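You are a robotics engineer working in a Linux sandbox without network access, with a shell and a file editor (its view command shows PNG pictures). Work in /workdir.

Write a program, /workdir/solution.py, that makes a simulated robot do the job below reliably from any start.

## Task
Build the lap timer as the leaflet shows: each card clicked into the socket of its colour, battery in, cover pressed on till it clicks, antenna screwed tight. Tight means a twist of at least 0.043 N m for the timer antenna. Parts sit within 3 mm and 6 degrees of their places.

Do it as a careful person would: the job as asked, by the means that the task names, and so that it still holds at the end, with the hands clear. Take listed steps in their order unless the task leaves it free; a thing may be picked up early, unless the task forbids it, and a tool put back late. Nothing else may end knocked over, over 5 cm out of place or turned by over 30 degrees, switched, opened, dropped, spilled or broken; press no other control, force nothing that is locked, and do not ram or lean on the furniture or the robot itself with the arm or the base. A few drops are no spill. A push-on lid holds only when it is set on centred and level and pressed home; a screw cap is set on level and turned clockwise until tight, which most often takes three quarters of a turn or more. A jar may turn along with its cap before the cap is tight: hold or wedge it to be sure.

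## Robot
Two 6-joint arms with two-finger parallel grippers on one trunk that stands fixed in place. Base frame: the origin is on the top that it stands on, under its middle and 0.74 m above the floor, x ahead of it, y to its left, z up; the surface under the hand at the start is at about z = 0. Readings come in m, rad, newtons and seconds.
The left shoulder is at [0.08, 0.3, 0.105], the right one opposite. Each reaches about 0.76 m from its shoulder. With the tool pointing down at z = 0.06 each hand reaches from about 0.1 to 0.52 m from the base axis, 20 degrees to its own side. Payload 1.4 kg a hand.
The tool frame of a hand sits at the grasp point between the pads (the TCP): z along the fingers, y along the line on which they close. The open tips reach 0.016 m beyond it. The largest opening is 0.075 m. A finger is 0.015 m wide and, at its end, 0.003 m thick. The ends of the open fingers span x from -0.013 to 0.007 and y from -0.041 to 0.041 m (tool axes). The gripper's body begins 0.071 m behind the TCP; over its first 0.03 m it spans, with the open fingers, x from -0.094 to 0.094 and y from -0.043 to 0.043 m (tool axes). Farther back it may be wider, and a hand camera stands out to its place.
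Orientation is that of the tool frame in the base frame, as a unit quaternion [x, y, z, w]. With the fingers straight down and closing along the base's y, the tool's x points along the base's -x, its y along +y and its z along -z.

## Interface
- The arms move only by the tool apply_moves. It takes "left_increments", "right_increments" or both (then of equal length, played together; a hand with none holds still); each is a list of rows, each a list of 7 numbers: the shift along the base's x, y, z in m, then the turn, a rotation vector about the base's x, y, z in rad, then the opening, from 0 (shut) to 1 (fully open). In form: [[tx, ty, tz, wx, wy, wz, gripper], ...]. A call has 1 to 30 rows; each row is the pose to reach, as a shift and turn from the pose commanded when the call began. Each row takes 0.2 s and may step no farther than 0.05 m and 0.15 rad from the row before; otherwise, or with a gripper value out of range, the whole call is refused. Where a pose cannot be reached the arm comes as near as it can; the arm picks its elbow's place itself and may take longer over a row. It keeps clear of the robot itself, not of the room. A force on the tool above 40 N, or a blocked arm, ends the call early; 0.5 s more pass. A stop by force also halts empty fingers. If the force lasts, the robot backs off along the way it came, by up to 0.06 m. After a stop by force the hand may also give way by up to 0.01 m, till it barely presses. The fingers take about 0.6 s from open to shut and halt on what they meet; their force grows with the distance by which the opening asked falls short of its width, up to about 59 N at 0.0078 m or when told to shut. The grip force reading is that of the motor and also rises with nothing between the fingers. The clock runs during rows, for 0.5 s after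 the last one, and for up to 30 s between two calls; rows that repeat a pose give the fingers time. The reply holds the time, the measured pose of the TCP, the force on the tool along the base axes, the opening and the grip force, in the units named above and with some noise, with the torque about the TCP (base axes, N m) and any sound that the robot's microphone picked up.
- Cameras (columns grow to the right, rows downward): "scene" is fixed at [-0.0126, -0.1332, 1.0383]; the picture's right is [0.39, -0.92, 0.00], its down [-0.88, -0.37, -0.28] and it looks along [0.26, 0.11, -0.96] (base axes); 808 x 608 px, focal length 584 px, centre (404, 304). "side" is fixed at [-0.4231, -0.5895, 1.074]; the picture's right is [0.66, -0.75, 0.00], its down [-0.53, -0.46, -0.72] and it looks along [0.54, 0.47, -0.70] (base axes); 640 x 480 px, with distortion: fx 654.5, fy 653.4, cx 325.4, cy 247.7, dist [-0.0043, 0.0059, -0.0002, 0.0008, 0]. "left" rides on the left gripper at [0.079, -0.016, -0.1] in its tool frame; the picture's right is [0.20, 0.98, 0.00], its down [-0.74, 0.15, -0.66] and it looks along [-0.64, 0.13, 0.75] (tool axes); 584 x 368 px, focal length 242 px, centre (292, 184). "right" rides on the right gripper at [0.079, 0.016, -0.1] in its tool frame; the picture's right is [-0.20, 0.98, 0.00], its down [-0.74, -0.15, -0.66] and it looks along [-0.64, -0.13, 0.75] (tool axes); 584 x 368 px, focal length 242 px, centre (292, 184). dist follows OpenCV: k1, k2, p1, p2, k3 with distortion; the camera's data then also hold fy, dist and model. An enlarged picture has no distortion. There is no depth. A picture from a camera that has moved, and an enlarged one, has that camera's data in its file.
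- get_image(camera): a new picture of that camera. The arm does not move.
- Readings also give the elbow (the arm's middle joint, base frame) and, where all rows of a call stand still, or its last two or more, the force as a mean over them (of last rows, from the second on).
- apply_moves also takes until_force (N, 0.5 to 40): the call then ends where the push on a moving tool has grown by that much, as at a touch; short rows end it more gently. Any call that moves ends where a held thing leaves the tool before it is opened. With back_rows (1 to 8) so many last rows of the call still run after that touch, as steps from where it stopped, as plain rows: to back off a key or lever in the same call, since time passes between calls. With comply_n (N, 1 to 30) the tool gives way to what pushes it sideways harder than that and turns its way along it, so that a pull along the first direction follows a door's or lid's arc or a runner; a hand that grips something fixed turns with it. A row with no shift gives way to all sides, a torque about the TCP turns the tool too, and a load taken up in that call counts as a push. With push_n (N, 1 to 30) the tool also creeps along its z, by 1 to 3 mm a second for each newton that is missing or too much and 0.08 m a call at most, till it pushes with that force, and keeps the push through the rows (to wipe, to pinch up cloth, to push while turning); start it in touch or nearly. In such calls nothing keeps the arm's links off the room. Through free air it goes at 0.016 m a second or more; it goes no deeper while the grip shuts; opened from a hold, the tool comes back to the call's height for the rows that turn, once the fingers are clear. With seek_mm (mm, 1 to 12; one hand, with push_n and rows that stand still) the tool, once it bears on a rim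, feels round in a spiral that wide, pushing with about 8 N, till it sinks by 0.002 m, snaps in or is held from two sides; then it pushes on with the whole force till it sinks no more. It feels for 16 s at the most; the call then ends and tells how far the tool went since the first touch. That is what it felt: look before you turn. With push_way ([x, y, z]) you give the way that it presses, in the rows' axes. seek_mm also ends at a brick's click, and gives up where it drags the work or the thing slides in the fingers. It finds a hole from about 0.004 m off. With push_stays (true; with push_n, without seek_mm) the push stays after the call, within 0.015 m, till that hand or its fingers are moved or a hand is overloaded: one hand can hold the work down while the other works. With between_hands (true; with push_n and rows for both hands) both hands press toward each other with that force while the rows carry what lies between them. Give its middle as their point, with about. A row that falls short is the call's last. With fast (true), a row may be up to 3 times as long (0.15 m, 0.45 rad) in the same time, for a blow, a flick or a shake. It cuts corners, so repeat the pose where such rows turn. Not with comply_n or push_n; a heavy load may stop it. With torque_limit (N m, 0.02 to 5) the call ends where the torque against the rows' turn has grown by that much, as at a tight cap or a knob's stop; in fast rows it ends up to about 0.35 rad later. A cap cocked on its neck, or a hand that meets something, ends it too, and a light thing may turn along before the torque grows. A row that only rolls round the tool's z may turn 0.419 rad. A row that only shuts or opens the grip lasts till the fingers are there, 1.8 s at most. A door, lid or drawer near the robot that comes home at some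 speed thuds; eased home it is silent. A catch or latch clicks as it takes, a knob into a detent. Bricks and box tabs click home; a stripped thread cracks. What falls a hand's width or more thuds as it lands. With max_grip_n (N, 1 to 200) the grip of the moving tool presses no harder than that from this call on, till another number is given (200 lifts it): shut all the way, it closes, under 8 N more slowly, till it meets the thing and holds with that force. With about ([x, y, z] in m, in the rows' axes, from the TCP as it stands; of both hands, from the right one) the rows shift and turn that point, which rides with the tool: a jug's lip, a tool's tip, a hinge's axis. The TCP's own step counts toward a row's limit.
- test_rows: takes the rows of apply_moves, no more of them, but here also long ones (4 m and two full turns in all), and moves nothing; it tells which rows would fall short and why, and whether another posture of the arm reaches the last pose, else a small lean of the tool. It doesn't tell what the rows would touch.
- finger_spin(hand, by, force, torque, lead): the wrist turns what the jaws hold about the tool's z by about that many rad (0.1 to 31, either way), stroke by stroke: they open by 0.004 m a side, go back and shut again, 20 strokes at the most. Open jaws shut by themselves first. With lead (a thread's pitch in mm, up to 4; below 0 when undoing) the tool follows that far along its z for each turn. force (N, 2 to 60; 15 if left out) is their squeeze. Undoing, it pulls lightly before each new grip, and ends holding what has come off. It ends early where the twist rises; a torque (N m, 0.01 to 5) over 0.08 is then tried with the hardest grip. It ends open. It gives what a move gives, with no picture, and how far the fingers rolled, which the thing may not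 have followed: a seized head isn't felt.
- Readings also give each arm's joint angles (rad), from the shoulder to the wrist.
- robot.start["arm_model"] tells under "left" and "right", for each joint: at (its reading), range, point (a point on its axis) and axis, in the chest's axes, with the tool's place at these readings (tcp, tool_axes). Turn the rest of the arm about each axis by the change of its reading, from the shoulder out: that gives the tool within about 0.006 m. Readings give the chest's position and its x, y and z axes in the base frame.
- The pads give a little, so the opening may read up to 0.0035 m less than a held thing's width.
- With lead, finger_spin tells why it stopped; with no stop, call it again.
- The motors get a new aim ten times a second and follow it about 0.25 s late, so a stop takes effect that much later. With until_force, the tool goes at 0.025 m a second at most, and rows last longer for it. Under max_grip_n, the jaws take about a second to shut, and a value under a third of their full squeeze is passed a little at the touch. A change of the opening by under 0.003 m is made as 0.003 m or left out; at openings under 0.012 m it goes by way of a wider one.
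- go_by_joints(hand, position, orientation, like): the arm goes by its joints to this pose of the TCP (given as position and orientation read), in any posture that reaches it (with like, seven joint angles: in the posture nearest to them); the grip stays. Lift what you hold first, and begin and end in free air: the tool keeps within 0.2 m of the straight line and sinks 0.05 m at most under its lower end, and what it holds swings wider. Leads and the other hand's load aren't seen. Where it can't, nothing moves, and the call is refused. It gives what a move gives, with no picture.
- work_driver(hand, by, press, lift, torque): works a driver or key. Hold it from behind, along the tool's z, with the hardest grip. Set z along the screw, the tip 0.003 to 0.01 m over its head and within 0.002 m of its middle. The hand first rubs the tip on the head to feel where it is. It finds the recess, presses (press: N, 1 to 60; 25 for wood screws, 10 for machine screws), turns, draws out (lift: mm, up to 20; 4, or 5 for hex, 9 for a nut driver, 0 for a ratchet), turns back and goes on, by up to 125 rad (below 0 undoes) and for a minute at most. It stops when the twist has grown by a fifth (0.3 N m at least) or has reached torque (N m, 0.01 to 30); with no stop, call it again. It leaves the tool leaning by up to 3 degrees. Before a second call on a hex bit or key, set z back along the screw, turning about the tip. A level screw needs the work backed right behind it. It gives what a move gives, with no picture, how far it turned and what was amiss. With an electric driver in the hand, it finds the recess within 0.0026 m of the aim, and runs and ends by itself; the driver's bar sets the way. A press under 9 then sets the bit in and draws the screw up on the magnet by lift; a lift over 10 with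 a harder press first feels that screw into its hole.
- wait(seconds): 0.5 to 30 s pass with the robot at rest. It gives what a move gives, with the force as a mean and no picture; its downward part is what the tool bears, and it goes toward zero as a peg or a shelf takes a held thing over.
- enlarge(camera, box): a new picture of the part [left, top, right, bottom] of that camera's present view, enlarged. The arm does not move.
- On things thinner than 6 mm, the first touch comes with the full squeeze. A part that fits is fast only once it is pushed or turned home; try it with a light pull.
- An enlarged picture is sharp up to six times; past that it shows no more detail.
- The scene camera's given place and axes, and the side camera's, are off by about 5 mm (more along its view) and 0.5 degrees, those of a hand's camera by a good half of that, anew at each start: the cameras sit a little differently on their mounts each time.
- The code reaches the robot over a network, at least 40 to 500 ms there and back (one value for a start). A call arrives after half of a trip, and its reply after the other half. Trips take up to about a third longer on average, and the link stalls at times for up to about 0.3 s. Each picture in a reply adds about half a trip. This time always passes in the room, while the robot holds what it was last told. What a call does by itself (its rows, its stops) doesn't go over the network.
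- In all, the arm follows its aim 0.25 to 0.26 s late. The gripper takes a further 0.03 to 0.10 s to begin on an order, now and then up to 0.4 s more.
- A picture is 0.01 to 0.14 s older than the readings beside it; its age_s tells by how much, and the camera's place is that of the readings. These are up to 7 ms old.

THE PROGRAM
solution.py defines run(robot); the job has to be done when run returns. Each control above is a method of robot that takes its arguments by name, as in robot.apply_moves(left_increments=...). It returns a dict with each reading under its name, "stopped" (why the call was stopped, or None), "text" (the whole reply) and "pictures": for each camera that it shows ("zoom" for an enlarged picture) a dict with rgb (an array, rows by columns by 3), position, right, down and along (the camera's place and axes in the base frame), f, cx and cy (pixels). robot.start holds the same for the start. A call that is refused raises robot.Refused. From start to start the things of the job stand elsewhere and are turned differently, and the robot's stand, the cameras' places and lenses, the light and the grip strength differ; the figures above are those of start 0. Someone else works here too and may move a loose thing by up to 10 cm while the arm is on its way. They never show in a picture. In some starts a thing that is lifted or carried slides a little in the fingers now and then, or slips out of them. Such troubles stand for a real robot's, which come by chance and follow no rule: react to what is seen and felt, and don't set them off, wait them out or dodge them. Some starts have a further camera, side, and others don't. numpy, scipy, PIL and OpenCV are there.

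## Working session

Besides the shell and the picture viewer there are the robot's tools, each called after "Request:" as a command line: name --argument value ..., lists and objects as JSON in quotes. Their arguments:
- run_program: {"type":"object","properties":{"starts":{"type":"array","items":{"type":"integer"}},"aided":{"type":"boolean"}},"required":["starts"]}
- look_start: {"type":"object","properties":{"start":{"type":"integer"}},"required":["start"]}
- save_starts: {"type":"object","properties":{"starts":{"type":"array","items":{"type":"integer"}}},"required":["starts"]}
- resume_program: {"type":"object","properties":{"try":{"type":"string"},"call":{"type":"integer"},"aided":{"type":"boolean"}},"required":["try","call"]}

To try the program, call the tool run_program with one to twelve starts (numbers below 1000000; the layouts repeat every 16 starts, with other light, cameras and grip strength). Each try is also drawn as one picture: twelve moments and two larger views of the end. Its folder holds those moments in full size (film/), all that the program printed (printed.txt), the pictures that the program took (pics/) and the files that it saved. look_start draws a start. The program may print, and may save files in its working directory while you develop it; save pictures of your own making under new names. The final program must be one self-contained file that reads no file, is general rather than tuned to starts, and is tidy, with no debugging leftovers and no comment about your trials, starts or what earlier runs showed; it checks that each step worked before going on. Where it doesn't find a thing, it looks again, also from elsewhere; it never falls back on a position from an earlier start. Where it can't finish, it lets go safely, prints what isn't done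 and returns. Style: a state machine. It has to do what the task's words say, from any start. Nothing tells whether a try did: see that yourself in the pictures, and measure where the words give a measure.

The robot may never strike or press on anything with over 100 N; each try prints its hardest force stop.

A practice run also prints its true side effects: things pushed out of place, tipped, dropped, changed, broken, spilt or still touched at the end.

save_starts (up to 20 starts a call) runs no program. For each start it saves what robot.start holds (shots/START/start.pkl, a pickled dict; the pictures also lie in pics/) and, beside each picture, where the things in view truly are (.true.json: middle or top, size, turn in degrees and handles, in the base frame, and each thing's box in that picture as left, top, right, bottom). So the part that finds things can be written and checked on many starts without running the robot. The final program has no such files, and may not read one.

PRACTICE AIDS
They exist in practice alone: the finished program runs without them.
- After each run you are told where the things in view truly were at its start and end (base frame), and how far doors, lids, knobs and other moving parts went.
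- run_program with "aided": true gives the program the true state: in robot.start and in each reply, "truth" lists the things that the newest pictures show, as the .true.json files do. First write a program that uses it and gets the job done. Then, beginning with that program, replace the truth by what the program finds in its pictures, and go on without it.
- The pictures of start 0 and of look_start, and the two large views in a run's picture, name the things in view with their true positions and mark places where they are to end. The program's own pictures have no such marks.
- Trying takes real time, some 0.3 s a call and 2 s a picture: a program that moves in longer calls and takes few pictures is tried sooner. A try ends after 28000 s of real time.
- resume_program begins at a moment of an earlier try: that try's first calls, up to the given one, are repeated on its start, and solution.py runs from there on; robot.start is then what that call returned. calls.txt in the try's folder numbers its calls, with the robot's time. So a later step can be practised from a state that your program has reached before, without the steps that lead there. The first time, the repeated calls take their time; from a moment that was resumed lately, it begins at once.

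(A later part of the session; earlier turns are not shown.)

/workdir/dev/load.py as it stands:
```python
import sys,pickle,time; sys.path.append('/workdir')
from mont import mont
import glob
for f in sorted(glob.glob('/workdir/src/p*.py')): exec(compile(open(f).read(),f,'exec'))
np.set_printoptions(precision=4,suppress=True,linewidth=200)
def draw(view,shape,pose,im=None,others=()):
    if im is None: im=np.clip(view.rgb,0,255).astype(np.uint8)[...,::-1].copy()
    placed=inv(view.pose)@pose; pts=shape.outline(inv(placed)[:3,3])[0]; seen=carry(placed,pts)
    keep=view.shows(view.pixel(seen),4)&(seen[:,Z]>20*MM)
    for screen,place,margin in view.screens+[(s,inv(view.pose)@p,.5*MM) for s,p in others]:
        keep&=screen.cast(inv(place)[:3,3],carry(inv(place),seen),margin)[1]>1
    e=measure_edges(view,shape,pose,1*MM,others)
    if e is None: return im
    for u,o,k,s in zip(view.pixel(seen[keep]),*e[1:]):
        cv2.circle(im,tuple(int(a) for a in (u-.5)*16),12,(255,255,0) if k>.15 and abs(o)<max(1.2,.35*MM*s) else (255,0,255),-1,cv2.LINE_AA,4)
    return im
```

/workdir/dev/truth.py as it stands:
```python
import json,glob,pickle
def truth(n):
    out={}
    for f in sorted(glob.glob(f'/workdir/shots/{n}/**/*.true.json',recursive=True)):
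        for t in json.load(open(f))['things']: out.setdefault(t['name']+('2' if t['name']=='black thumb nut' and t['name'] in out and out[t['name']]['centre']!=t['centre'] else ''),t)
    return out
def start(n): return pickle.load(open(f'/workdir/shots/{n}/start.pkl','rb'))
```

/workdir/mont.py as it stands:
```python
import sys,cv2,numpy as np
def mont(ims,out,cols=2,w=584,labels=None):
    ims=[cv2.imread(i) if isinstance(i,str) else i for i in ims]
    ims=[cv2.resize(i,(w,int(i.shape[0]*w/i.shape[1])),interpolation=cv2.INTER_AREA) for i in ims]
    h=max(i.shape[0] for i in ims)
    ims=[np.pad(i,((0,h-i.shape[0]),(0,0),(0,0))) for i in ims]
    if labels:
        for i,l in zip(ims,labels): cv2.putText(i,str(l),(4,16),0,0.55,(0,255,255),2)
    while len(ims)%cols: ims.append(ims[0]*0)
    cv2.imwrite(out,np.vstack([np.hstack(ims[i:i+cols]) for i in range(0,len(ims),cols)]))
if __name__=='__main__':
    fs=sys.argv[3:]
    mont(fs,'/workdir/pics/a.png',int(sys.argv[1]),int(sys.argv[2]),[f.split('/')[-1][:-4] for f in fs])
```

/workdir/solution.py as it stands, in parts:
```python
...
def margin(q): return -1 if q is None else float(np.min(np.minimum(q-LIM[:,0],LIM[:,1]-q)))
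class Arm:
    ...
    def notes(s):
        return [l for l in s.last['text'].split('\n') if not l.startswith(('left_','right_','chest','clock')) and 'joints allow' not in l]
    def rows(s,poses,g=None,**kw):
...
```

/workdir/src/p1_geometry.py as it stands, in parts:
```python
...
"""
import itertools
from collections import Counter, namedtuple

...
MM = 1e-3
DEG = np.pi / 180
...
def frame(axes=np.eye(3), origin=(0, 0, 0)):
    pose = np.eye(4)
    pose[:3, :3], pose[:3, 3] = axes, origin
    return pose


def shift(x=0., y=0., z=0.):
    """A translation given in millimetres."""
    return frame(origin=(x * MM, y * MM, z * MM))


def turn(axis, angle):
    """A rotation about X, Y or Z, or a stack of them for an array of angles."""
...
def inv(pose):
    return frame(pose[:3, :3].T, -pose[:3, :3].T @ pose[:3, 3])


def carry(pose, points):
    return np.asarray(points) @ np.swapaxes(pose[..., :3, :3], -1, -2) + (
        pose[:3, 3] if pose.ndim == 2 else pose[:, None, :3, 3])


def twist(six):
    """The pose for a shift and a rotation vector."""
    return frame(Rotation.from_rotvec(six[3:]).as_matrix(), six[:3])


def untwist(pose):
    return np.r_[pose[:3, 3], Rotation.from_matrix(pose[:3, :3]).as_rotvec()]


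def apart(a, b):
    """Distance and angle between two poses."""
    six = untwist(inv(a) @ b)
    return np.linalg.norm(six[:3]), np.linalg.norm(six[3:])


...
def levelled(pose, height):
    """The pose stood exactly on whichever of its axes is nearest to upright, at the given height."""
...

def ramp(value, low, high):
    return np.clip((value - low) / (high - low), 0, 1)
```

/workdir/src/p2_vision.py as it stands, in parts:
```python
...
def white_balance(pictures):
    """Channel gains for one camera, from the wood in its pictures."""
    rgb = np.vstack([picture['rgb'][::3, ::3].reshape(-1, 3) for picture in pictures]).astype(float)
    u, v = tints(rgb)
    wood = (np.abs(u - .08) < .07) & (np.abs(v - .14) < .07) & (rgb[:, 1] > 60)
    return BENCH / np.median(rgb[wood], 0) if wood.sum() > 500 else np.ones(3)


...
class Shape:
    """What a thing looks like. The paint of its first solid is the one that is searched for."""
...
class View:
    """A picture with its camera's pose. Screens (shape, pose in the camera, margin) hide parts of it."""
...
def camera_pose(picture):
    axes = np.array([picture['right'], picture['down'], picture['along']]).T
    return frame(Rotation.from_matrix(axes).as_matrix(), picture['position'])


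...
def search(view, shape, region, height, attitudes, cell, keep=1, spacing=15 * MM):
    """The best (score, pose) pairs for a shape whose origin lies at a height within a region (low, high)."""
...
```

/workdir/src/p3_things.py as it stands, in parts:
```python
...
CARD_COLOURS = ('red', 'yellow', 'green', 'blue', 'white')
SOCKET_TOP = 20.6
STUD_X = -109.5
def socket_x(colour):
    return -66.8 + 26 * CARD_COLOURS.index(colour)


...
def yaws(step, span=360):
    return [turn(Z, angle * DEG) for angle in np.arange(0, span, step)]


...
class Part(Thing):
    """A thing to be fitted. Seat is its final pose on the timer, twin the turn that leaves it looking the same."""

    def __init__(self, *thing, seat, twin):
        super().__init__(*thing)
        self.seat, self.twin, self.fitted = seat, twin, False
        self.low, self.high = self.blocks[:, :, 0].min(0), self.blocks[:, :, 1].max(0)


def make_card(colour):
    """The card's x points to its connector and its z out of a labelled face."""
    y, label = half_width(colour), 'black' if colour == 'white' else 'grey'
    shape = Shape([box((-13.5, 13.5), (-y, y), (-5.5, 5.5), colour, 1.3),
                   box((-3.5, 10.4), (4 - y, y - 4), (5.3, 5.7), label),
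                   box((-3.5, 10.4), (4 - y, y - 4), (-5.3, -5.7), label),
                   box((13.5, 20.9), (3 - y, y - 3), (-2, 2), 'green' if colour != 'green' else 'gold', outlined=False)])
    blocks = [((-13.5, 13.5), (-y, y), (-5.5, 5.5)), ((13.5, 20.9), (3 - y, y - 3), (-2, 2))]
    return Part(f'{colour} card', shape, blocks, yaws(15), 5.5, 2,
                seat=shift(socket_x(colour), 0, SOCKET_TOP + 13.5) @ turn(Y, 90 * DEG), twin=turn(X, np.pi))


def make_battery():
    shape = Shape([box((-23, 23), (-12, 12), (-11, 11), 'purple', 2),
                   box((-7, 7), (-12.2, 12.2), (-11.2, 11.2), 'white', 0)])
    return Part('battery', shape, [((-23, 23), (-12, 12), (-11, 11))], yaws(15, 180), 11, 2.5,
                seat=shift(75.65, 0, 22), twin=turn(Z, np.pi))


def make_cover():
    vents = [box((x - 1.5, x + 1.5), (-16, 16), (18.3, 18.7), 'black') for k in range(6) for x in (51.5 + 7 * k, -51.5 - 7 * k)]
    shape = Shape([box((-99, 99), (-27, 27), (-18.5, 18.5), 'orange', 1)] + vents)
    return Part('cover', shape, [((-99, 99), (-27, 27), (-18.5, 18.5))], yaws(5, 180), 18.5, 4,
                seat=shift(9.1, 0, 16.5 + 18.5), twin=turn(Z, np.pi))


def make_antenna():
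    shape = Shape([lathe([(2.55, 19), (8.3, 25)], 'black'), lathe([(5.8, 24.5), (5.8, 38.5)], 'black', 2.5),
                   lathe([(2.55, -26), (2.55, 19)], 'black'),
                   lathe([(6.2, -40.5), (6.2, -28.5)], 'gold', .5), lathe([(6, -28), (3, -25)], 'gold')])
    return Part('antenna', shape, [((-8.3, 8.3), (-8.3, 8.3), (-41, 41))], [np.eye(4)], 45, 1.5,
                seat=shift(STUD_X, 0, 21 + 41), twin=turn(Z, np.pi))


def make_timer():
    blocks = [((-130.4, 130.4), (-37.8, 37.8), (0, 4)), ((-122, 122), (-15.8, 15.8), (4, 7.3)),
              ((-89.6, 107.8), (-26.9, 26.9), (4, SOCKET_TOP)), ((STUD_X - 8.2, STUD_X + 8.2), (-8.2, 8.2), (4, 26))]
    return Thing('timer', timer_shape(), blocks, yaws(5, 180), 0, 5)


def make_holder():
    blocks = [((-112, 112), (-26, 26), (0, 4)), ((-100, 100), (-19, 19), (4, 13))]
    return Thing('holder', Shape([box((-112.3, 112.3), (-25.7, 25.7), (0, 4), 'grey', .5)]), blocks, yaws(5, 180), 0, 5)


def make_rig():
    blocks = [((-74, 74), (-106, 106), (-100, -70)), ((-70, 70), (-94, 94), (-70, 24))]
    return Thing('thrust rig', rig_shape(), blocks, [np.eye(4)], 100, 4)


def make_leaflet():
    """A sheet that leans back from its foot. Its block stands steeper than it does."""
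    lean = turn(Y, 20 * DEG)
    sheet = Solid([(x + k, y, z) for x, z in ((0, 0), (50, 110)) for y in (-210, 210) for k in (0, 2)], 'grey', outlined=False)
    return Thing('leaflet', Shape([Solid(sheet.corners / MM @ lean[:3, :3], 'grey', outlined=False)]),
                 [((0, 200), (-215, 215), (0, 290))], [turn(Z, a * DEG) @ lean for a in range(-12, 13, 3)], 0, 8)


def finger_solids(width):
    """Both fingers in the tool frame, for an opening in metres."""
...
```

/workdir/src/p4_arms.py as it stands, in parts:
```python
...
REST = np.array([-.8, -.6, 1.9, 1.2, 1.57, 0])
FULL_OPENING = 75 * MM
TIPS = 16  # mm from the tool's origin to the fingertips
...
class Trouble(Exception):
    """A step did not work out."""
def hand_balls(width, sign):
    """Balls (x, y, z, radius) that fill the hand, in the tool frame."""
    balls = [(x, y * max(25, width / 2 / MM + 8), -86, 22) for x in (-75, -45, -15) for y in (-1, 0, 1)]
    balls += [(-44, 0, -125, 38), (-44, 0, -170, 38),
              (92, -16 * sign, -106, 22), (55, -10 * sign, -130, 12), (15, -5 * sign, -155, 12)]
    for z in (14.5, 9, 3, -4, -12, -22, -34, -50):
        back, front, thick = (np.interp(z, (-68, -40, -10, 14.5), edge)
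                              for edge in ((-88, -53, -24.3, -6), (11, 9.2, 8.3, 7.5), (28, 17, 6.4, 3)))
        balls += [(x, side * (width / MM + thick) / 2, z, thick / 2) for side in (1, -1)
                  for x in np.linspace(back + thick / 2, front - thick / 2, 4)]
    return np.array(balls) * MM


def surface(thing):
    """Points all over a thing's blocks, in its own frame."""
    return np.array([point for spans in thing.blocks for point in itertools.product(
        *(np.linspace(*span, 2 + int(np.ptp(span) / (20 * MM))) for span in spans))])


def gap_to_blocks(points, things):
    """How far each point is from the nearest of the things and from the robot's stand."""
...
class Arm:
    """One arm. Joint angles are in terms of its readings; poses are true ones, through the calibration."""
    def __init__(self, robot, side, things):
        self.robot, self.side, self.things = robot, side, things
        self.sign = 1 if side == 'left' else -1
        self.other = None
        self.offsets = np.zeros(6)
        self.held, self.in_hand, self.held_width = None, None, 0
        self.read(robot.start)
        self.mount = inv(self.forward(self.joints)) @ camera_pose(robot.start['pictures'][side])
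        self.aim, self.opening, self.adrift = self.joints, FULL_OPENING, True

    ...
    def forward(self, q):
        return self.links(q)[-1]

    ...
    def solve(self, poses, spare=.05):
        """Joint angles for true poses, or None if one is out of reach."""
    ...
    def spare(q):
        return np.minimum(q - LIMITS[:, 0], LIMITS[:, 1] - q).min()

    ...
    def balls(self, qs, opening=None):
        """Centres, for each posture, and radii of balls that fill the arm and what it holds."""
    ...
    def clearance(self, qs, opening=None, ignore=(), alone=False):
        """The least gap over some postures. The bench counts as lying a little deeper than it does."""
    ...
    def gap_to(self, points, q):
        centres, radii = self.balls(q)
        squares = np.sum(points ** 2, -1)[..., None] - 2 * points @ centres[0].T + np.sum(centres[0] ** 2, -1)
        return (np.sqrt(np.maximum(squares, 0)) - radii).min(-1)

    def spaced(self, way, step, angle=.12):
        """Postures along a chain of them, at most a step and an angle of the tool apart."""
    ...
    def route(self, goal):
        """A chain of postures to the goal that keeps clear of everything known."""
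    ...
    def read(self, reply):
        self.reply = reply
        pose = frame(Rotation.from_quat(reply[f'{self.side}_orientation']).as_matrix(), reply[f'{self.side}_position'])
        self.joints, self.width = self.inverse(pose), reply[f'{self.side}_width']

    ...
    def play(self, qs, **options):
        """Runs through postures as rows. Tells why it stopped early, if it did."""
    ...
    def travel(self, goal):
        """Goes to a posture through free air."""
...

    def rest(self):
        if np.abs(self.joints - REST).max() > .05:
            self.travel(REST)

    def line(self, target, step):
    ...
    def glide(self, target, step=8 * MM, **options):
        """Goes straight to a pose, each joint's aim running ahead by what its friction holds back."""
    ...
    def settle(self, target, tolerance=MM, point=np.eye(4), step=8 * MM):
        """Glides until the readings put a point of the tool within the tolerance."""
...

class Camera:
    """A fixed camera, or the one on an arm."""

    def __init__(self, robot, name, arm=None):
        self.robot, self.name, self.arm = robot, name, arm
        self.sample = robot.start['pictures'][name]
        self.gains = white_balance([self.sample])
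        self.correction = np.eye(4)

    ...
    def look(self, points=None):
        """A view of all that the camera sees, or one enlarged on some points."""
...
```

View /workdir/pics/a.png

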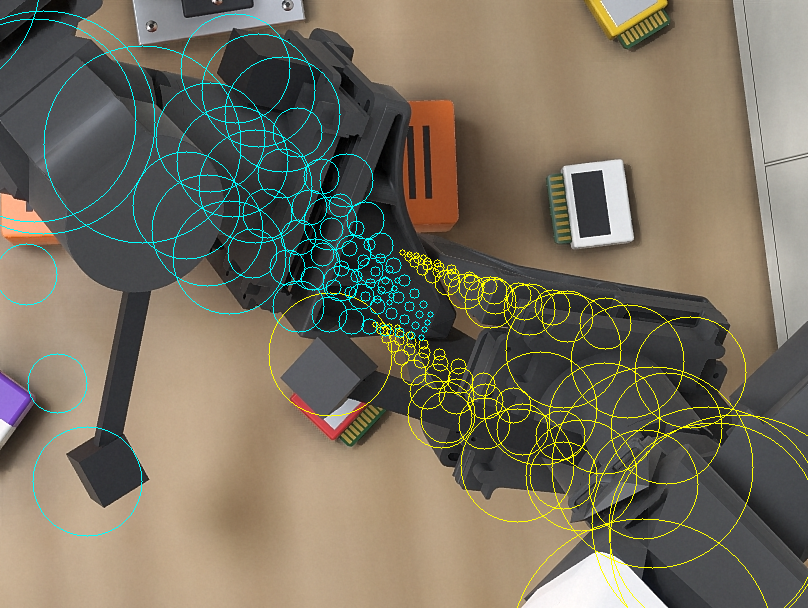

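```bash
cd /workdir/src; python3 - <<'E'
s=open('p4_arms.py').read()
s=s.replace("(55, -10 * sign, -130, 12), (15, -5 * sign, -155, 12)","(55, -10 * sign, -108, 14), (22, -5 * sign, -108, 14)")
a=s.index('class Camera')
cam=s[a:]; open('p4_arms.py','w').write(s[:a])
open('cam.txt','w').write(cam)
s=open('p1_geometry.py').read()
s=s.replace("import itertools\n","import enum\nimport itertools\n")
open('p1_geometry.py','w').write(s)
s=open('p3_things.py').read()
s=s.replace('''    """A thing to be fitted. Seat is its final pose on the timer, twin the turn that leaves it looking the same."""

    def __init__(self, *thing, seat, twin):
        super().__init__(*thing)
        self.seat, self.twin, self.fitted = seat, twin, False
''','''    """A thing to be fitted. Seats are its equally good final poses on the timer, which it first touches when
    it is engage mm short of them. The fingertips reach bite mm below its top and squeeze with so many newtons."""

    def __init__(self, kind, *thing, seats, engage, bite, squeeze):
        super().__init__(*thing)
        self.kind, self.seats, self.engage, self.bite, self.squeeze = kind, seats, engage, bite, squeeze
        self.fitted = False
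''')
s=s.replace("""Part(f'{colour} card', shape, blocks, yaws(15), 5.5, 2,
                seat=shift(socket_x(colour), 0, SOCKET_TOP + 13.5) @ turn(Y, 90 * DEG), twin=turn(X, np.pi))""","""Part('card', f'{colour} card', shape, blocks, yaws(15), 5.5, 2, engage=7.4, bite=9.5, squeeze=30,
                seats=[shift(socket_x(colour), 0, SOCKET_TOP + 13.5) @ turn(Y, 90 * DEG)])""")
s=s.replace("""Part('battery', shape, [((-23, 23), (-12, 12), (-11, 11))], yaws(15, 180), 11, 2.5,
                seat=shift(75.65, 0, 22), twin=turn(Z, np.pi))""","""Part('battery', 'battery', shape, [((-23, 23), (-12, 12), (-11, 11))], yaws(15, 180), 11, 2.5,
                engage=8.7, bite=11, squeeze=35, seats=[shift(75.65, 0, 22) @ yaw for yaw in yaws(180)])""")
s=s.replace("""Part('cover', shape, [((-99, 99), (-27, 27), (-18.5, 18.5))], yaws(5, 180), 18.5, 4,
                seat=shift(9.1, 0, 16.5 + 18.5), twin=turn(Z, np.pi))""","""Part('cover', 'cover', shape, [((-99, 99), (-27, 27), (-18.5, 18.5))], yaws(5, 180), 18.5, 4,
                engage=4.1, bite=22, squeeze=30, seats=[shift(9.1, 0, 35) @ yaw for yaw in yaws(180)])""")
s=s.replace("""Part('antenna', shape, [((-8.3, 8.3), (-8.3, 8.3), (-41, 41))], [np.eye(4)], 45, 1.5,
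                seat=shift(STUD_X, 0, 21 + 41), twin=turn(Z, np.pi))""","""Part('antenna', 'antenna', shape, [((-8.3, 8.3), (-8.3, 8.3), (-41, 41))], [np.eye(4)], 45, 1.5,
                engage=5, bite=17, squeeze=25, seats=[shift(STUD_X, 0, 62) @ yaw for yaw in yaws(20)])""")
open('p3_things.py','w').write(s)
E
cat > p5_eyes.py <<'E'
# -------------------------------------------------------------------------------------------- eyes

BENCH_AREA = ((-.06, -.48), (.58, .56))
NOTHING = Fit(None, 0., 0)


E
cat cam.txt >> p5_eyes.py; rm cam.txt; cat >> p5_eyes.py <<'E'
def surroundings(thing, pose, margin):
    """Points that frame a thing with a margin."""
    return (carry(pose, thing.shape.corners)[:, None] + margin * np.vstack([np.eye(3)[:2], -np.eye(3)[:2]])).reshape(-1, 3)


def vantages(arm, point, distances, bearings=(-180, 180), elevations=(35, 85), count=50):
    """Free postures in which the arm's camera has a point in view beyond its fingertips."""
    rng, found = np.random.default_rng(1), []
    for _ in range(8000):
        ray = turn(Z, rng.uniform(*bearings) * DEG) @ turn(Y, -(90 + rng.uniform(*elevations)) * DEG)
        camera = frame(origin=point) @ ray @ turn(Z, rng.uniform(-np.pi, np.pi)) @ frame(origin=(0, 0, -rng.uniform(*distances)))
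        tool = camera @ turn(X, -rng.uniform(18, 26) * DEG) @ inv(arm.mount)
        qs = arm.solve([tool], spare=.15) if tool[Z, Z] < -.3 else None
        if qs is not None and arm.clearance(qs) > 30 * MM:
            found.append(qs[0])
            if len(found) == count:
                break
    return found


class Eyes:
    """Finds and measures things, and calibrates the arms on the timer's base."""

    def __init__(self, robot, arms, timer, things):
        self.arms, self.timer, self.things = arms, timer, things
        self.fixed = [Camera(robot, name) for name in ('scene', 'side') if name in robot.start['pictures']]
        self.on = {arm: Camera(robot, arm.side, arm) for arm in arms}

    # Finding

    def examine(self, camera, thing, guess, slack):
        """Looks closely for a thing that rests within the slack of a guess."""
        view = camera.look(surroundings(thing, guess, slack + 6 * MM))
        found = search(view, thing.shape, (guess[:2, 3] - slack, guess[:2, 3] + slack), thing.height, thing.attitudes, thing.cell / 2)
        if not found:
            return NOTHING
        rough = found[0][1]
        depth = 2 + 8 * np.linalg.norm(view.pose[:3, 3] - rough[:3, 3])
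        reaches = np.geomspace(1.8 * thing.cell / MM, .8, 7)
        poses = [rough, rough @ turn(Z, np.pi)] if thing is self.timer else [rough]
        best = max((fit([view], thing.shape, pose, (10, 10, depth, .5, .5, 10), reaches) for pose in poses), key=lambda f: f.quality)
        if isinstance(thing, Part):
            leaning = fit([view], thing.shape, best.pose, (10, 10, depth, 10, 10, 10), reaches)
            if leaning.pose[Z, Z] < np.cos(4 * DEG) and leaning.quality > best.quality + .03:
                best = leaning
        if not camera.arm and best.support:
            eye, pose = view.pose[:3, 3], best.pose.copy()
            height = thing.height + thing.size / 2 * np.sqrt(max(1 - pose[Z, Z] ** 2, 0)) * .6
            pose[:3, 3] = eye + (pose[:3, 3] - eye) * (height - eye[Z]) / (pose[Z, 3] - eye[Z])
            best = best._replace(pose=pose)
        return best if best.support > 25 else NOTHING

    def spot(self, camera, view, thing):
        """Tries the likeliest places in a wide view. Tells whether the thing was found."""
        best, enough = NOTHING, .4 if thing is self.timer else .6
        for _, guess in search(view, thing.shape, BENCH_AREA, thing.height, thing.attitudes, thing.cell, 5, .4 * thing.size):
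            best = max(best, self.examine(camera, thing, guess, 3 * thing.cell), key=lambda f: f.quality)
            if best.quality > enough + .15:
                break
        if best.quality > enough:
            thing.pose = best.pose
        return best.quality > enough

    def outlooks(self, thorough):
        """Gives one camera after another, moving the arms so that each sees something new."""
        for swing in (REST[0], .3):
            for arm in self.arms:
                arm.rest(swing)
            yield from self.fixed
        for arm in self.arms if thorough else ():
            arm.other.rest()
            for x, y in itertools.product((.12, .38), (.05, .3, .45)):
                for q in vantages(arm, (x, y * arm.sign, 0), (.25, .32), elevations=(55, 90), count=1):
                    arm.travel(q)
                    yield self.on[arm]

    def find(self, things, thorough=True):
        """Looks for things until all are found. Gives those that are not."""
        for camera in self.outlooks(thorough):
            view = camera.look()
            things = [thing for thing in things if not self.spot(camera, view, thing)]
            if not things:
                break
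        return things

    def find_obstacles(self):
        """Adds the thrust rig and the leaflets to the things."""
        view = self.fixed[0].look()
        for make, region, count, least in ((make_rig, ((.1, -.6), (.5, .6)), 1, .08), (make_leaflet, ((.35, -.7), (.7, .5)), 2, .15)):
            kind = make()
            for score, pose in search(view, kind.shape, region, kind.height, kind.attitudes, kind.cell, count, .35):
                if score > least:
                    self.things.append(make())
                    self.things[-1].pose = pose

    # Calibrating

    def find_fingers(self, arm):
        """Corrects where the hand's camera sits by the outline of the open fingers."""
        camera = self.on[arm]
        close = camera.look(carry(arm.tool, [(0, y, z) for y in (-.055, .055) for z in (-.035, .025)]))
        views = [View(camera.sample, camera.gains, arm.mount), close]
        close.pose, close.screens = arm.mount, []
        result = fit(views, Shape(finger_solids(FULL_OPENING)), np.eye(4), (3, 3, 3, .25, .25, .25), (6, 5, 4, 3, 2, 1.5, 1, 1))
        if result.quality > .4:
            arm.mount = inv(result.pose) @ arm.mount

    def calibrate(self):
        """Shows the timer to each hand from varied postures, and solves for the errors of joints and cameras."""
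        first, sightings, mounts = self.timer.pose, [], {arm: arm.mount for arm in self.arms}
        for arm in self.arms:
            arm.other.rest()
            choice = vantages(arm, first[:3, 3], (.2, .28 if arm.sign > 0 else .38))
            chosen = []
            while choice and len(chosen) < 7:
                novelty = [min([np.linalg.norm(q - used) for used in chosen], default=-np.linalg.norm(q - arm.joints)) for q in choice]
                chosen.append(choice.pop(int(np.argmax(novelty))))
            for k in range(len(chosen)):
                arm.travel(chosen.pop(int(np.argmin([np.linalg.norm(q - arm.joints) for q in chosen]))))
                if k == 0:
                    self.find_fingers(arm)
                    mounts[arm] = arm.mount
                seen = self.sight_timer(self.on[arm])
                if seen is not None:
                    sightings.append((arm, arm.joints, seen))
                    self.adjust(first, mounts, sightings)
            if sum(sighting[0] is arm for sighting in sightings) < 3:
                raise Trouble(f'the {arm.side} camera hardly sees the timer')
        correction = self.fixed[0].correction = levelled(self.timer.pose, 0) @ inv(levelled(first, 0))
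        for thing in self.things:
            if thing is not self.timer and thing.pose is not None:
                thing.pose = correction @ thing.pose

    def sight_timer(self, camera):
        """The timer's pose in a hand camera that is not calibrated yet, or None."""
        timer, middle = self.timer, self.timer.pose[:2, 3]
        view = camera.look(surroundings(timer, timer.pose, 25 * MM))
        attitudes = [frame(timer.pose[:3, :3]) @ turn(Z, angle * DEG) for angle in range(-8, 9, 2)]
        guesses = [timer.pose] + [pose for _, pose in search(view, timer.shape, (middle - .05, middle + .05), 0, attitudes, 2.5 * MM)]
        best = max((fit([view], timer.shape, guess, (20, 20, 20, 4, 4, 4), (8, 7, 6, 4, 3, 2, 1.5, 1, 1)) for guess in guesses),
                   key=lambda f: f.quality)
        return inv(view.pose) @ best.pose if best.quality > .45 and best.support > 150 else None

    def adjust(self, first, mounts, sightings):
        doubts = np.r_[.01, .01, .0007, .001, .001, .02, np.tile(np.repeat([.03, .0006, .005], (6, 3, 3)), 2)]

        def misfits(scaled):
            x = scaled * doubts
            self.timer.pose = levelled(first, 0) @ twist(x[:6])
            for arm, errors in zip(self.arms, x[6:].reshape(2, 12)):
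                arm.offsets, arm.mount = errors[:6], twist(errors[6:]) @ mounts[arm]
            return np.concatenate([scaled] + [
                untwist(inv(self.timer.pose) @ arm.forward(q + arm.offsets) @ arm.mount @ seen)
                / (np.repeat([.8 * MM, .25 * DEG], 3) * np.linalg.norm(seen[:3, 3]) / .22) for arm, q, seen in sightings])

        misfits(least_squares(misfits, np.zeros(len(doubts)), loss='soft_l1', f_scale=2, xtol=1e-4, ftol=1e-4).x)

    # Measuring

    def measure_held(self, arm, views=None, doubt=3):
        """Brings up to date how a part sits in the fingers, which centre it along the line they close on."""
        part, guess = arm.held, arm.tool @ arm.in_hand
        views = views or [self.on[arm].look(surroundings(part, guess, 8 * MM))]
        closing = np.abs(arm.in_hand[Y, :3]) > .7
        result = fit(views, part.shape, guess, np.r_[np.where(closing, .7, doubt), np.where(closing, 6, 1.5)], (6, 5, 4, 3, 2, 1.2, .8, .8))
        if result.quality > .4 and result.support > 20:
            arm.in_hand = inv(arm.tool) @ result.pose
        return result

    def anchored(self, arm, points, others):
        """A hand's view of the timer, moved so that the timer shows where it is known to be; and that move."""
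        view = self.on[arm].look(points)
        result = fit([view], self.timer.shape, self.timer.pose, (2, 2, 2, .4, .4, .4), (4, 3, 2, 1.2, .8, .8), others)
        move = self.timer.pose @ inv(result.pose) if result.quality > .3 and result.support > 30 else np.eye(4)
        view.pose = move @ view.pose
        return view, move

    def measure_at_timer(self, part, guess, freedom):
        """Fits a part near the timer as both hands see it. Also gives how the left hand's view had to be moved."""
        fitted = [(thing.shape, thing.pose) for thing in self.things if getattr(thing, 'fitted', False) and thing is not part]
        seat = self.timer.pose @ part.seats[0]
        points = np.vstack([surroundings(part, guess, 10 * MM), surroundings(part, shift(z=-15) @ seat, 25 * MM)])
        views, moves = zip(*(self.anchored(arm, points, fitted + [(part.shape, guess)]) for arm in self.arms))
        result = fit(views, part.shape, moves[0] @ guess, freedom, (6, 5, 4, 3, 2, 1.2, .8, .8), fitted + [(self.timer.shape, self.timer.pose)])
        return result, moves[0]


E
cat > p6_plans.py <<'E'
# ------------------------------------------------------------------------------------------- plans

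DOWN = turn(Y, np.pi)
HOVER = 40  # mm above a grip from which the hand looks and comes down
FACE_GRIP = frame(np.array([(0, -1, 0), (0, 0, -1), (1, 0, 0)]).T, (-13.5 * MM, -MM, 0))  # the left tool on a card
MEETING = frame(Rotation.from_rotvec((.4634, .4091, -.2067)).as_matrix(), (.31, .02, 0))  # a card that both hands reach well
STANDOFF = 45  # mm between the hands before and after a card changes over

# Tool is where the hand closes, on a part of that width; direct tells that the part need not be laid down again.
Grip = namedtuple('Grip', 'score arm tool in_hand width opening direct')


def stroke(pose, heights):
    return [shift(z=height) @ pose for height in heights]


def lead_in(part):
    """How high above its seat a part is carried in, mm."""
    return 25 if part.kind == 'antenna' else 48


class Planner:
    """Chooses grips and places that the arms reach without touching anything else."""

    def __init__(self, left, right, timer, things):
        self.left, self.right, self.timer, self.things = left, right, timer, things

    def seat_for(self, part, in_hand):
        """The seat that the left hand reaches best with a part held like this, or None."""
        options = []
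        for seat in part.seats:
            tool = self.timer.pose @ seat @ inv(in_hand)
            qs = self.left.solve(stroke(tool, (-3, lead_in(part))), spare=.04)
            if qs is not None and (part.kind != 'antenna' or tool[:3, X] @ self.timer.pose[:3, X] < .3):
                options.append((-np.abs(qs[:, 5]).max(), seat))
        return self.timer.pose @ max(options, key=lambda option: option[0])[1] if options else None

    def is_direct(self, arm, part, in_hand):
        upright, across = -in_hand[Z, Z], abs(in_hand[Y, Y]) > .9
        if part.kind == 'card':
            return arm is self.right and across and abs(upright) > .8 and in_hand[X, X] < -.8 and in_hand[Z, X] < .1
        square = upright > (.999 if part.kind == 'antenna' else .95) and (across or part.kind == 'antenna')
        return arm is self.left and square and abs(in_hand[X, 3]) < 12 * MM and self.seat_for(part, in_hand) is not None

    @staticmethod
    def tool_poses(part, pose, plain):
        """Ways to close on a resting part from above: (cost, tool, the part's pose once held, width)."""
        level = levelled(pose, pose[Z, 3])
        leans = apart(level, pose)[1] > 4 * DEG
        up = np.abs(level[Z, :3]).argmax()
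        low, high = part.blocks[0].T
        bite = min(part.bite * MM, high[up] - low[up] - 1.5 * MM)
        slides = {'card': (4.5,), 'cover': (0,) if plain else (0, -30, 30)}.get(part.kind, (0,))
        for base, yaw in itertools.product((pose, level) if leans else (level,), yaws(20 if part.kind == 'antenna' else 90)):
            axes = base[:3, :3] @ level[:3, :3].T @ (turn(Z, heading(level, up)) @ yaw @ DOWN)[:3, :3]
            closing = np.abs(axes[:, Y] @ base[:3, :3]).argmax()
            width = (part.high - part.low)[closing]
            if width > FULL_OPENING - 12 * MM:
                continue
            for slide, tilt, rise in itertools.product(slides, (0,) if plain else (0, -12, 12, -24, 24, -34, 34), (0,) if plain else (0, 2, 4)):
                middle = (part.low + part.high) / 2
                if closing != X and up != X:
                    middle[X] = slide * MM
                pad = frame(axes, carry(base, middle)) @ turn(Y, tilt * DEG)
                reach = max(6.7 * np.cos(tilt * DEG) + 6.5 * abs(np.sin(tilt * DEG)), TIPS - 9) * MM
                lift = (part.high - part.low)[up] / 2 - bite + reach + rise * MM
                tool = frame(origin=-lift * axes[:, Z]) @ pad @ shift(-1, 0, -9)
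                cost = .04 * abs(tilt) + .6 * rise + .03 * abs(slide) + .7 * (closing == X and part.kind != 'antenna') + leans * (base is level)
                yield cost, tool, base, width

    def grips(self, part, pose, arms, plain=False, direct_only=False):
        found = []
        for cost, tool, base, width in self.tool_poses(part, pose, plain):
            for arm in arms:
                qs = arm.solve(stroke(tool, (0, 8, 20, HOVER)))
                direct = qs is not None and self.is_direct(arm, part, inv(tool) @ base)
                if qs is None or direct_only and not direct:
                    continue
                for gap, extra in ((7 * MM, 0), (3.5 * MM, 1)):
                    room = arm.clearance(qs, width + 2 * gap, ignore=[part], alone=True) / MM
                    room = min(room, arm.clearance(qs[-1], width + 2 * gap, ignore=[part], alone=True) / MM / 3)
                    if room > .5:
                        score = min(room, 5) + min(arm.spare(qs), .2) * 5 - cost - extra + 4 * direct * (room > 1.2)
                        found.append(Grip(score, arm, tool, inv(tool) @ base, width, width + 2 * gap, direct))
                    if room > 4:
                        break
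        return found

    def best_grip(self, part):
        """The best grip, with a leaning toward one that a hand is already over."""
        def merit(grip):
            distance, angle = apart(grip.arm.tool, shift(z=HOVER) @ grip.tool)
            return grip.score + (distance < 30 * MM and angle < 20 * DEG)

        grips = self.grips(part, part.pose, (self.left, self.right))
        if not grips:
            raise Trouble(f'no hand can get at the {part.name}')
        return max(grips, key=merit)

    def free_place(self, arm):
        """Where the arm can set down what it holds so that it can be taken up directly: the tool's pose."""
        part, rng, options = arm.held, np.random.default_rng(2), []
        others = [thing for thing in self.things if thing.pose is not None and thing is not part]
        resting = levelled(part.pose, 0)
        resting[:3, 3] = 0, 0, -carry(frame(resting[:3, :3]), surface(part))[:, Z].min()
        for attempt in range(3000):
            place = frame(origin=(rng.uniform(.1, .42), rng.uniform(-.2, .2), 0))
            pose = place @ turn(Z, rng.uniform(-np.pi, np.pi)) @ resting
            tool = pose @ inv(arm.in_hand)
            room = gap_to_blocks(carry(pose, surface(part)), others).min()
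            qs = arm.solve(stroke(tool, (0, 15, HOVER)), spare=.1) if room > 10 * MM else None
            if qs is None or arm.clearance(qs[1:], alone=True) < 8 * MM:
                continue
            grips = self.grips(part, pose, (self.left, self.right), plain=True, direct_only=True)
            merit = max((grip.score for grip in grips), default=-20 * abs(place[Y, 3]))
            options.append((merit + 50 * min(room, .04) - 2 * apart(pose, part.pose)[0], tool))
            if len(options) > 150 or len(options) > 40 and max(option[0] for option in options) > 10:
                break
        if not options:
            raise Trouble(f'no place to lay the {part.name} down')
        return max(options, key=lambda option: option[0])[1]

    def meeting(self):
        """Postures of the right and the left arm for passing the card that the right hand holds."""
        left, right, rng, options = self.left, self.right, np.random.default_rng(3), []
        for _ in range(1500):
            card = shift(*rng.uniform((-60, -70, 65), (40, 70, 130))) @ MEETING @ twist(np.r_[0, 0, 0, rng.normal(0, .25, 3)])
            giving, taking = card @ inv(right.in_hand), card @ FACE_GRIP
            rights = right.solve([giving, giving @ shift(z=-STANDOFF)], spare=.1)
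            lefts = left.solve([taking @ shift(z=-STANDOFF), taking], spare=.1)
            if rights is None or lefts is None or min(right.clearance(rights, alone=True), left.clearance(lefts, alone=True)) < 18 * MM:
                continue
            options.append((min(right.spare(rights), left.spare(lefts), .3) - 3 * card[Z, 3], rights[0], lefts[0]))
            if len(options) == 60:
                break
        if not options:
            raise Trouble('no room for the hands to meet')
        return max(options, key=lambda option: option[0])[1:]

    def lookout(self, seat, left_postures):
        """A posture from which the right camera sees a seat from the battery's end, or None."""
        bearing = heading(self.timer.pose, Z) / DEG
        found = vantages(self.right, seat[:3, 3], (.18, .45), (bearing - 35, bearing + 35), (28, 42), count=80)
        found = [q for q in found if (self.right.gap_to(self.left.balls(left_postures)[0], q) - self.left.balls(left_postures)[1]).min() > 30 * MM]
        return min(found, key=lambda q: apart(self.right.forward(q) @ self.right.mount, seat)[0], default=None)


E
python3 - <<'E'
import numpy as np
from scipy.spatial.transform import Rotation as R
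c=np.array([0.84,-0.27,-0.47]); c/=np.linalg.norm(c); n=np.array([0.27,-0.53,0.8]); n-=c*(c@n); n/=np.linalg.norm(n); w=np.cross(n,c)
v=R.from_matrix(np.array([c,w,n]).T).as_rotvec().round(2); print(v)
s=open('p6_plans.py').read().replace("(.4634, .4091, -.2067)","(%s)"%', '.join(('%.2f'%x).replace('0.','.') for x in v)); open('p6_plans.py','w').write(s)
s=open('p1_geometry.py').read().replace('''def ramp(''','''def heading(pose, up):
    """The compass direction of a pose that has the given axis upright."""
    axis = pose[:3, Y if up == X else X]
    return np.arctan2(axis[Y], axis[X])


def ramp(''');open('p1_geometry.py','w').write(s)
s=open('p4_arms.py').read().replace('''    def rest(self):
        if np.abs(self.joints - REST).max() > .05:
            self.travel(REST)
''','''    def rest(self, swing=REST[0]):
        """Folds up out of the way."""
        goal = np.r_[swing, REST[1:]]
        if np.abs(self.joints - goal).max() > .05:
            self.travel(goal)
''');open('p4_arms.py','w').write(s)
E
cat > p7_job.py <<'E'
# --------------------------------------------------------------------------------------------- job

State = enum.Enum('State', 'SURVEY CALIBRATE CHOOSE FIND APPROACH GRASP LAY_DOWN HAND_OVER ALIGN PRESS SCREW CHECK RECOVER DONE')


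class Job:
    """The state machine. Each state is the method of its name and returns the next state."""

    def __init__(self, robot):
        self.robot = robot
        self.timer, self.holder = make_timer(), make_holder()
        self.parts = [make_card(colour) for colour in CARD_COLOURS] + [make_battery(), make_cover(), make_antenna()]
        self.things = [self.timer, self.holder, *self.parts]
        self.arms = self.left, self.right = [Arm(robot, side, self.things) for side in ('left', 'right')]
        self.left.other, self.right.other = self.right, self.left
        self.eyes = Eyes(robot, self.arms, self.timer, self.things)
        self.planner = Planner(self.left, self.right, self.timer, self.things)
        self.part = self.grip = self.seat = None
        self.visits = Counter()

    def run(self):
        state = State.SURVEY
        while state is not State.DONE:
            self.visits[state, self.part] += 1
            try:
                state = getattr(self, state.name.lower())()
            except (Trouble, self.robot.Refused) as trouble:
                print(f'{state.name}: {trouble}')
                state = State.DONE

    def survey(self):
        """Folds the arms away and finds everything on the bench."""
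        for arm in self.arms:
            if self.timer.pose is None:
                arm.play(arm.spaced([arm.joints, arm.joints - (0, .14, 0, 0, 0, 0), REST], .04))
        self.eyes.find_obstacles()
        self.eyes.find([self.timer, self.holder, *self.parts], thorough=False)
        if self.timer.pose is None and self.eyes.find([self.timer]):
            raise Trouble('the timer is not in sight')
        return State.CALIBRATE

    def calibrate(self):
        self.eyes.calibrate()
        return State.CHOOSE

    def choose(self):
        """Takes the next part in the leaflet's order."""
        self.part = next((part for part in self.parts if not part.fitted), None)
        if self.part is None:
            return State.DONE
        return State.FIND if self.part.pose is None else State.APPROACH

    def find(self):
        if self.eyes.find([self.part]):
            raise Trouble(f'the {self.part.name} is not in sight')
        return State.APPROACH

    def approach(self):
        """Brings a hand over the part and sees from there how it lies."""
        part = self.part
        grip = self.planner.best_grip(part)
        for _ in range(4):
            arm = grip.arm
            arm.other.rest()
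            arm.opening = grip.opening
            arm.travel(arm.solve([shift(z=HOVER) @ grip.tool])[0])
            seen = self.eyes.examine(self.eyes.on[arm], part, part.pose, 15 * MM)
            if seen.quality < .55:
                return State.FIND
            part.pose = seen.pose
            grip = self.grip = self.planner.best_grip(part)
            distance, angle = apart(arm.tool, shift(z=HOVER) @ grip.tool)
            if grip.arm is arm and distance < 15 * MM and angle < 15 * DEG:
                return State.GRASP
        raise Trouble(f'no steady view of the {part.name}')

    def grasp(self):
        """Comes down, closes on the part and lifts it."""
        part, grip, arm = self.part, self.grip, self.grip.arm
        arm.opening = grip.opening
        arm.glide(shift(z=HOVER * .7) @ grip.tool)
        arm.glide(shift(z=1.5) @ grip.tool)
        arm.settle(grip.tool)
        arm.grip(0, max_grip_n=part.squeeze)
        if abs(arm.width - grip.width + MM) > 4 * MM:
            raise Trouble(f'the {arm.side} hand missed the {part.name}')
        arm.held, arm.in_hand, arm.held_width = part, grip.in_hand, grip.width
        arm.glide(shift(z=HOVER) @ grip.tool)
        self.eyes.measure_held(arm)
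        if not grip.direct:
            return State.LAY_DOWN
        return State.HAND_OVER if part.kind == 'card' else State.ALIGN

    def lay_down(self):
        """Sets the part down where the proper hand can take it."""
        part, arm = self.part, self.grip.arm
        arm.in_hand = self.grip.in_hand
        tool = self.planner.free_place(arm)
        arm.travel(arm.solve([shift(z=HOVER) @ tool])[0])
        self.eyes.measure_held(arm)
        tool = shift(z=.5 - carry(tool @ arm.in_hand, surface(part))[:, Z].min() / MM) @ tool
        arm.glide(shift(z=2) @ tool)
        arm.settle(tool, 1.5 * MM)
        self.let_go(arm, 7 * MM)
        arm.glide(shift(z=HOVER) @ arm.tool)
        return State.APPROACH

    @staticmethod
    def let_go(arm, gap):
        arm.held.pose, arm.held = arm.tool @ arm.in_hand, None
        arm.grip(arm.held_width + 2 * gap)

    def hand_over(self):
        """The left hand takes the card by its faces from the right hand."""
        left, right, card = self.left, self.right, self.part
        giving, taking = self.planner.meeting()
        right.travel(giving)
        left.opening = 26 * MM
        left.travel(taking)
        self.eyes.measure_held(right)
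        pose = right.tool @ right.in_hand
        for standoff in (22, 0):
            view = self.eyes.on[left].look(surroundings(card, pose, 12 * MM))
            seen = fit([view], card.shape, pose, (1.5, 1.5, 1.5, 1, 1, 1), (6, 5, 4, 3, 2, 1.2, .8, .8))
            if seen.quality < .4:
                raise Trouble(f'the left hand does not see the {card.name}')
            pose = seen.pose
            left.settle(pose @ FACE_GRIP @ shift(z=-standoff), 3 * MM if standoff else MM)
        left.grip(0, max_grip_n=200)
        if abs(left.width - 10 * MM) > 4 * MM:
            raise Trouble(f'the left hand missed the {card.name}')
        self.let_go(right, 8 * MM)
        left.held, left.in_hand, left.held_width = card, inv(FACE_GRIP), 11 * MM
        right.glide(right.tool @ shift(z=-STANDOFF))
        left.glide(left.tool @ shift(z=-20))
        return State.ALIGN

    def align(self):
        """Holds the part just over its seat, as seen from both hands."""
        part, left, right = self.part, self.left, self.right
        self.seat = self.planner.seat_for(part, left.in_hand)
        if self.seat is None:
            raise Trouble(f'the seat of the {part.name} is out of reach')
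        postures = left.solve(stroke(self.seat @ inv(left.in_hand), (lead_in(part), 0)), spare=0)
        lookout = self.planner.lookout(self.seat, postures)
        right.travel(REST if lookout is None else lookout)
        left.travel(postures[0])
        if part.kind != 'cover':
            left.glide(shift(z=part.engage + 7) @ self.seat @ inv(left.in_hand))
        for _ in range(4):
            closing = np.abs(left.in_hand[Y, :3]) > .7
            seen, move = self.eyes.measure_at_timer(part, left.tool @ left.in_hand, np.r_[np.where(closing, 1, 4), np.where(closing, 6, 1.5)])
            if seen.quality < .4:
                raise Trouble(f'the {part.name} is not seen in the hand')
            left.in_hand = inv(move @ left.tool) @ seen.pose
            self.target = inv(move) @ self.seat @ inv(left.in_hand)
            distance, angle = apart(seen.pose, shift(z=part.engage + 5) @ self.seat)
            if distance < 3.5 * MM and angle < 2 * DEG:
                return State.SCREW if part.kind == 'antenna' else State.PRESS
            left.settle(shift(z=max((left.tool[Z, 3] - self.target[Z, 3]) / MM - 2, part.engage + 5)) @ self.target, 2 * MM)
            left.settle(shift(z=part.engage + 5) @ self.target, 2 * MM)
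        raise Trouble(f'the {part.name} does not line up')

    def press(self):
        part, left = self.part, self.left
        left.settle(shift(z=part.engage + 2) @ self.target, .5 * MM, left.in_hand)
        left.glide(self.target, 2 * MM)
        print('   down', (untwist(inv(self.target) @ left.tool) / np.repeat([MM, DEG], 3)).round(1))
        if part.kind != 'battery':
            left.play([left.aim] * 10, push_n=20)
            print('   pushed', (untwist(inv(self.target) @ left.tool) / np.repeat([MM, DEG], 3)).round(1))
        self.let_go(left, 4 * MM)
        left.glide(shift(z=35) @ left.tool)
        return State.CHECK

    def screw(self):
        part, left = self.part, self.left
        left.settle(shift(z=part.engage + 5) @ self.target, .5 * MM, left.in_hand)
        return State.DONE

    def check(self):
        part = self.part
        seen, _ = self.eyes.measure_at_timer(part, self.seat, (3, 3, 3, 5, 5, 5))
        print('   check', seen.quality, (untwist(inv(self.seat) @ seen.pose) / np.repeat([MM, DEG], 3)).round(1))
        part.pose, part.fitted = self.seat, True
        return State.CHOOSE


def run(robot):
    Job(robot).run()
E
cat > /workdir/dev/debug.py <<'E'


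# ---- development hooks (not part of the final program)
import pickle, time, os, sys
np.set_printoptions(precision=3, suppress=True, linewidth=200)
DBG = dict(n=0, log=open('log.txt', 'w'), robot=None, clock=0, keep=[])
def log(*a):
    print(*a, file=DBG['log'], flush=True)
def six(p): return (untwist(p) / np.repeat([MM, DEG], 3)).round(1)
_View = View.__init__
def _view_init(self, picture, gains, pose, screens=()):
    _View(self, picture, gains, pose, screens); self.raw = picture; self.gains = gains
    DBG['n'] += 1; self.id = DBG['n']
    cv2.imwrite(f'v{self.id:03d}.png', picture['rgb'][..., ::-1])
    pickle.dump(dict(pic={k: v for k, v in picture.items() if k != 'rgb'}, gains=gains, pose=pose, hands=[(a.width, a.tool) for a in DBG['job'].arms] if 'job' in DBG else None, screens=[(p, m) for s, p, m in screens]), open(f'v{self.id:03d}.pkl', 'wb'))
View.__init__ = _view_init
_fit = fit
def fit(views, shape, guess, freedom, reaches=(4, 3, 2, 1.2, .8, .8), others=()):
    r = _fit(views, shape, guess, freedom, reaches, others)
    names = {id(t.shape): t.name for t in DBG['job'].things}
    DBG['keep'].append(dict(views=[(v.id, v.pose, bool(v.screens)) for v in views], name=names.get(id(shape), 'fingers'), guess=guess, freedom=freedom, reaches=reaches, others=[(names[id(s)], p) for s, p in others], result=tuple(r)))
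    log(f'      fit#{len(DBG["keep"]) - 1}', [v.id for v in views], names.get(id(shape), 'fingers'), 'q %.2f n %d' % r[1:], 'moved', six(inv(guess) @ r.pose), 'at', (r.pose[:3, 3] * 1000).round(1))
    return r
_take = Arm.take
def _take2(self, reply, freely=True):
    DBG['clock'] = reply['clock']
    notes = [l for l in reply['text'].split('\n') if l and not l.startswith(('left_', 'right_', 'chest', 'clock')) and 'joints allow' not in l]
    if notes or reply['stopped']: log('    note', self.side, reply['clock'], notes, reply['stopped'])
    return _take(self, reply, freely)
Arm.take = _take2
_grip = Arm.grip
def _grip2(self, opening, **o):
    _grip(self, opening, **o); log('    grip', self.side, opening, '->', self.width, self.reply[self.side + '_grip_force'])
Arm.grip = _grip2
_best = Planner.best_grip
def _best2(self, part):
    g = _best(self, part); log('    grip plan', g.arm.side, 'score %.1f' % g.score, 'direct', g.direct, 'open', round(g.opening, 3), 'tilt %.0f' % (np.arccos(min(1, -g.tool[2, 2])) / DEG), g.tool[:3, 3]); return g
Planner.best_grip = _best2
for _s in State:
    if hasattr(Job, _s.name.lower()):
        def _wrap(f, name):
            def g(self):
                log(f'{name} {self.part.name if self.part else ""} t={DBG["clock"]:.0f} real={time.time() - DBG["t0"]:.0f}')
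                try: r = f(self)
                except Exception as e: log('  !!', repr(e)); raise
                if name == 'CALIBRATE': log('  offsets', [(a.offsets / DEG).round(2) for a in self.arms], 'timer', six(self.timer.pose))
                if name == 'SURVEY': log('  things', [(t.name, None if t.pose is None else (t.pose[:3, 3] * 1000).round().tolist()) for t in self.things])
                return r
            return g
        setattr(Job, _s.name.lower(), _wrap(getattr(Job, _s.name.lower()), _s.name))
def run(robot):
    DBG['t0'] = time.time()
    job = DBG['job'] = Job(robot)
    try: job.run()
    finally: pickle.dump(DBG['keep'], open('fits.pkl', 'wb')); log('end real', round(time.time() - DBG['t0']))
E
cat > /workdir/build.sh <<'E'
#!/bin/sh
cd /workdir; cat src/p*.py > solution.py; [ "$1" = final ] || cat dev/debug.py >> solution.py; python3 -m py_compile solution.py && wc -l solution.py
E
chmod +x /workdir/build.sh; /workdir/build.sh
```

```text
[ 0.5   0.41 -0.41]
1364 solution.py
```

```bash
cd /workdir/dev; cat > pl1.py <<'E'
from load import *
from truth import *
import os
class R:
    class Refused(Exception): pass
def setup(n):
    r=R(); r.start=start(n); job=Job(r); tr={}
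    for k in range(n%16,56,16): tr={**truth(k),**tr}
    for a in job.arms: a.joints=a.aim=REST.copy()
    for t in job.things:
        if t is job.timer: continue
        w=[x for name,x in tr.items() if t.name.split()[0] in name and 'broken' not in name and 'leaflet' not in name and 'thumb' not in name]
        if not w: print('no truth',t.name); continue
        w=w[0]; t.pose=frame(origin=(*w['centre'][:2],t.height))@turn(Z,w['yaw']*DEG)
        if getattr(t,'kind','')=='card':
            t.pose=t.pose@shift(-3.7)
            if w['tilt']!=90: t.pose[2,3]=w['centre'][2]+.001
    for name,w in tr.items():
        if 'leaflet' in name: t=make_leaflet(); t.pose=frame(origin=(*w['centre'][:2],0))@turn(Z,(w['yaw']+90)*DEG)@shift(-97)@turn(Y,20*DEG); job.things.append(t)
        if 'guard' in name: t=make_rig(); t.pose=frame(origin=(*w['centre'][:2],.1)); job.things.append(t)
    TM=pickle.load(open('timers.pkl','rb')) if os.path.exists('timers.pkl') else {}
    if n%16 not in TM:
        best=[]
        for k in range(n%16,56,16):
          for cam in ('scene','side'):
            p=start(k)['pictures'][cam]; v=View(p,white_balance([p]),camera_pose(p)); best+=search(v,job.timer.shape,BENCH_AREA,0,job.timer.attitudes,job.timer.cell)
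        P=max(best,key=lambda b:b[0])[1]; TM[n%16]=P@turn(Z,np.pi); pickle.dump(TM,open('timers.pkl','wb'))
    job.timer.pose=TM[n%16]
    return job
def simulate(job):
    out=''; pl=job.planner
    for part in job.parts:
        if part.pose is None: continue
        out+=f' |{part.name[:3]}'
        try:
            for k in range(4):
                g=pl.best_grip(part); arm=g.arm; out+=f' {arm.side[0].upper()}{g.score:.0f}'+('' if g.tool[2,2]<-.99 else 't')
                arm.opening=arm.width=g.opening; q=arm.solve([shift(z=HOVER)@g.tool])[0]; arm.route(q); arm.joints=q
                arm.held,arm.in_hand=part,g.in_hand; arm.opening=0; arm.width=g.width
                if g.direct: break
                tool=pl.free_place(arm); arm.route(arm.solve([shift(z=HOVER)@tool])[0]); part.pose=tool@g.in_hand; arm.held=None; arm.joints=REST
            L,Rr=job.arms
            if part.kind=='card':
                a,b=pl.meeting(); Rr.route(a); Rr.joints=a; L.opening=L.width=.026; L.route(b); L.joints=b; Rr.held=None; Rr.joints=Rr.solve([Rr.tool@shift(z=-STANDOFF)])[0]; L.held,L.in_hand=part,inv(FACE_GRIP); L.opening=0; L.width=.011
            seat=pl.seat_for(part,L.in_hand); qs=L.solve(stroke(seat@inv(L.in_hand),(lead_in(part),0)),spare=0); q=pl.lookout(seat,qs)
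            if q is None: out+=' NOLOOK'
            else: Rr.route(q); Rr.joints=q
            L.route(qs[0]); part.pose=seat; part.fitted=True
        except Trouble as e: out+=f' !!{e}'
        for a in job.arms: a.held=None; a.joints=REST
    return out
if __name__=='__main__':
  for n in map(int,sys.argv[1:]):
    job=setup(n); t0=time.time()
    print(n,job.timer.pose[:2,3].round(2),[len(vantages(a,job.timer.pose[:3,3],(.2,.28 if a.sign>0 else .38))) for a in job.arms],simulate(job),f'{time.time()-t0:.0f}s',flush=True)
E
python3 -c "
from pl1 import *
for n in range(16): setup(n)"; export OMP_NUM_THREADS=1; timeout 500 python3 pl1.py 0 1 2 3 4 5 6 7 > s1a.txt 2>&1 & timeout 500 python3 pl1.py 8 9 10 11 12 13 14 15 > s1b.txt 2>&1; wait; cat s1a.txt s1b.txt
```

```text
Still running in the background as job /tmp/bash_jobs.1000/d9145b1da8da (pid 2678).
```

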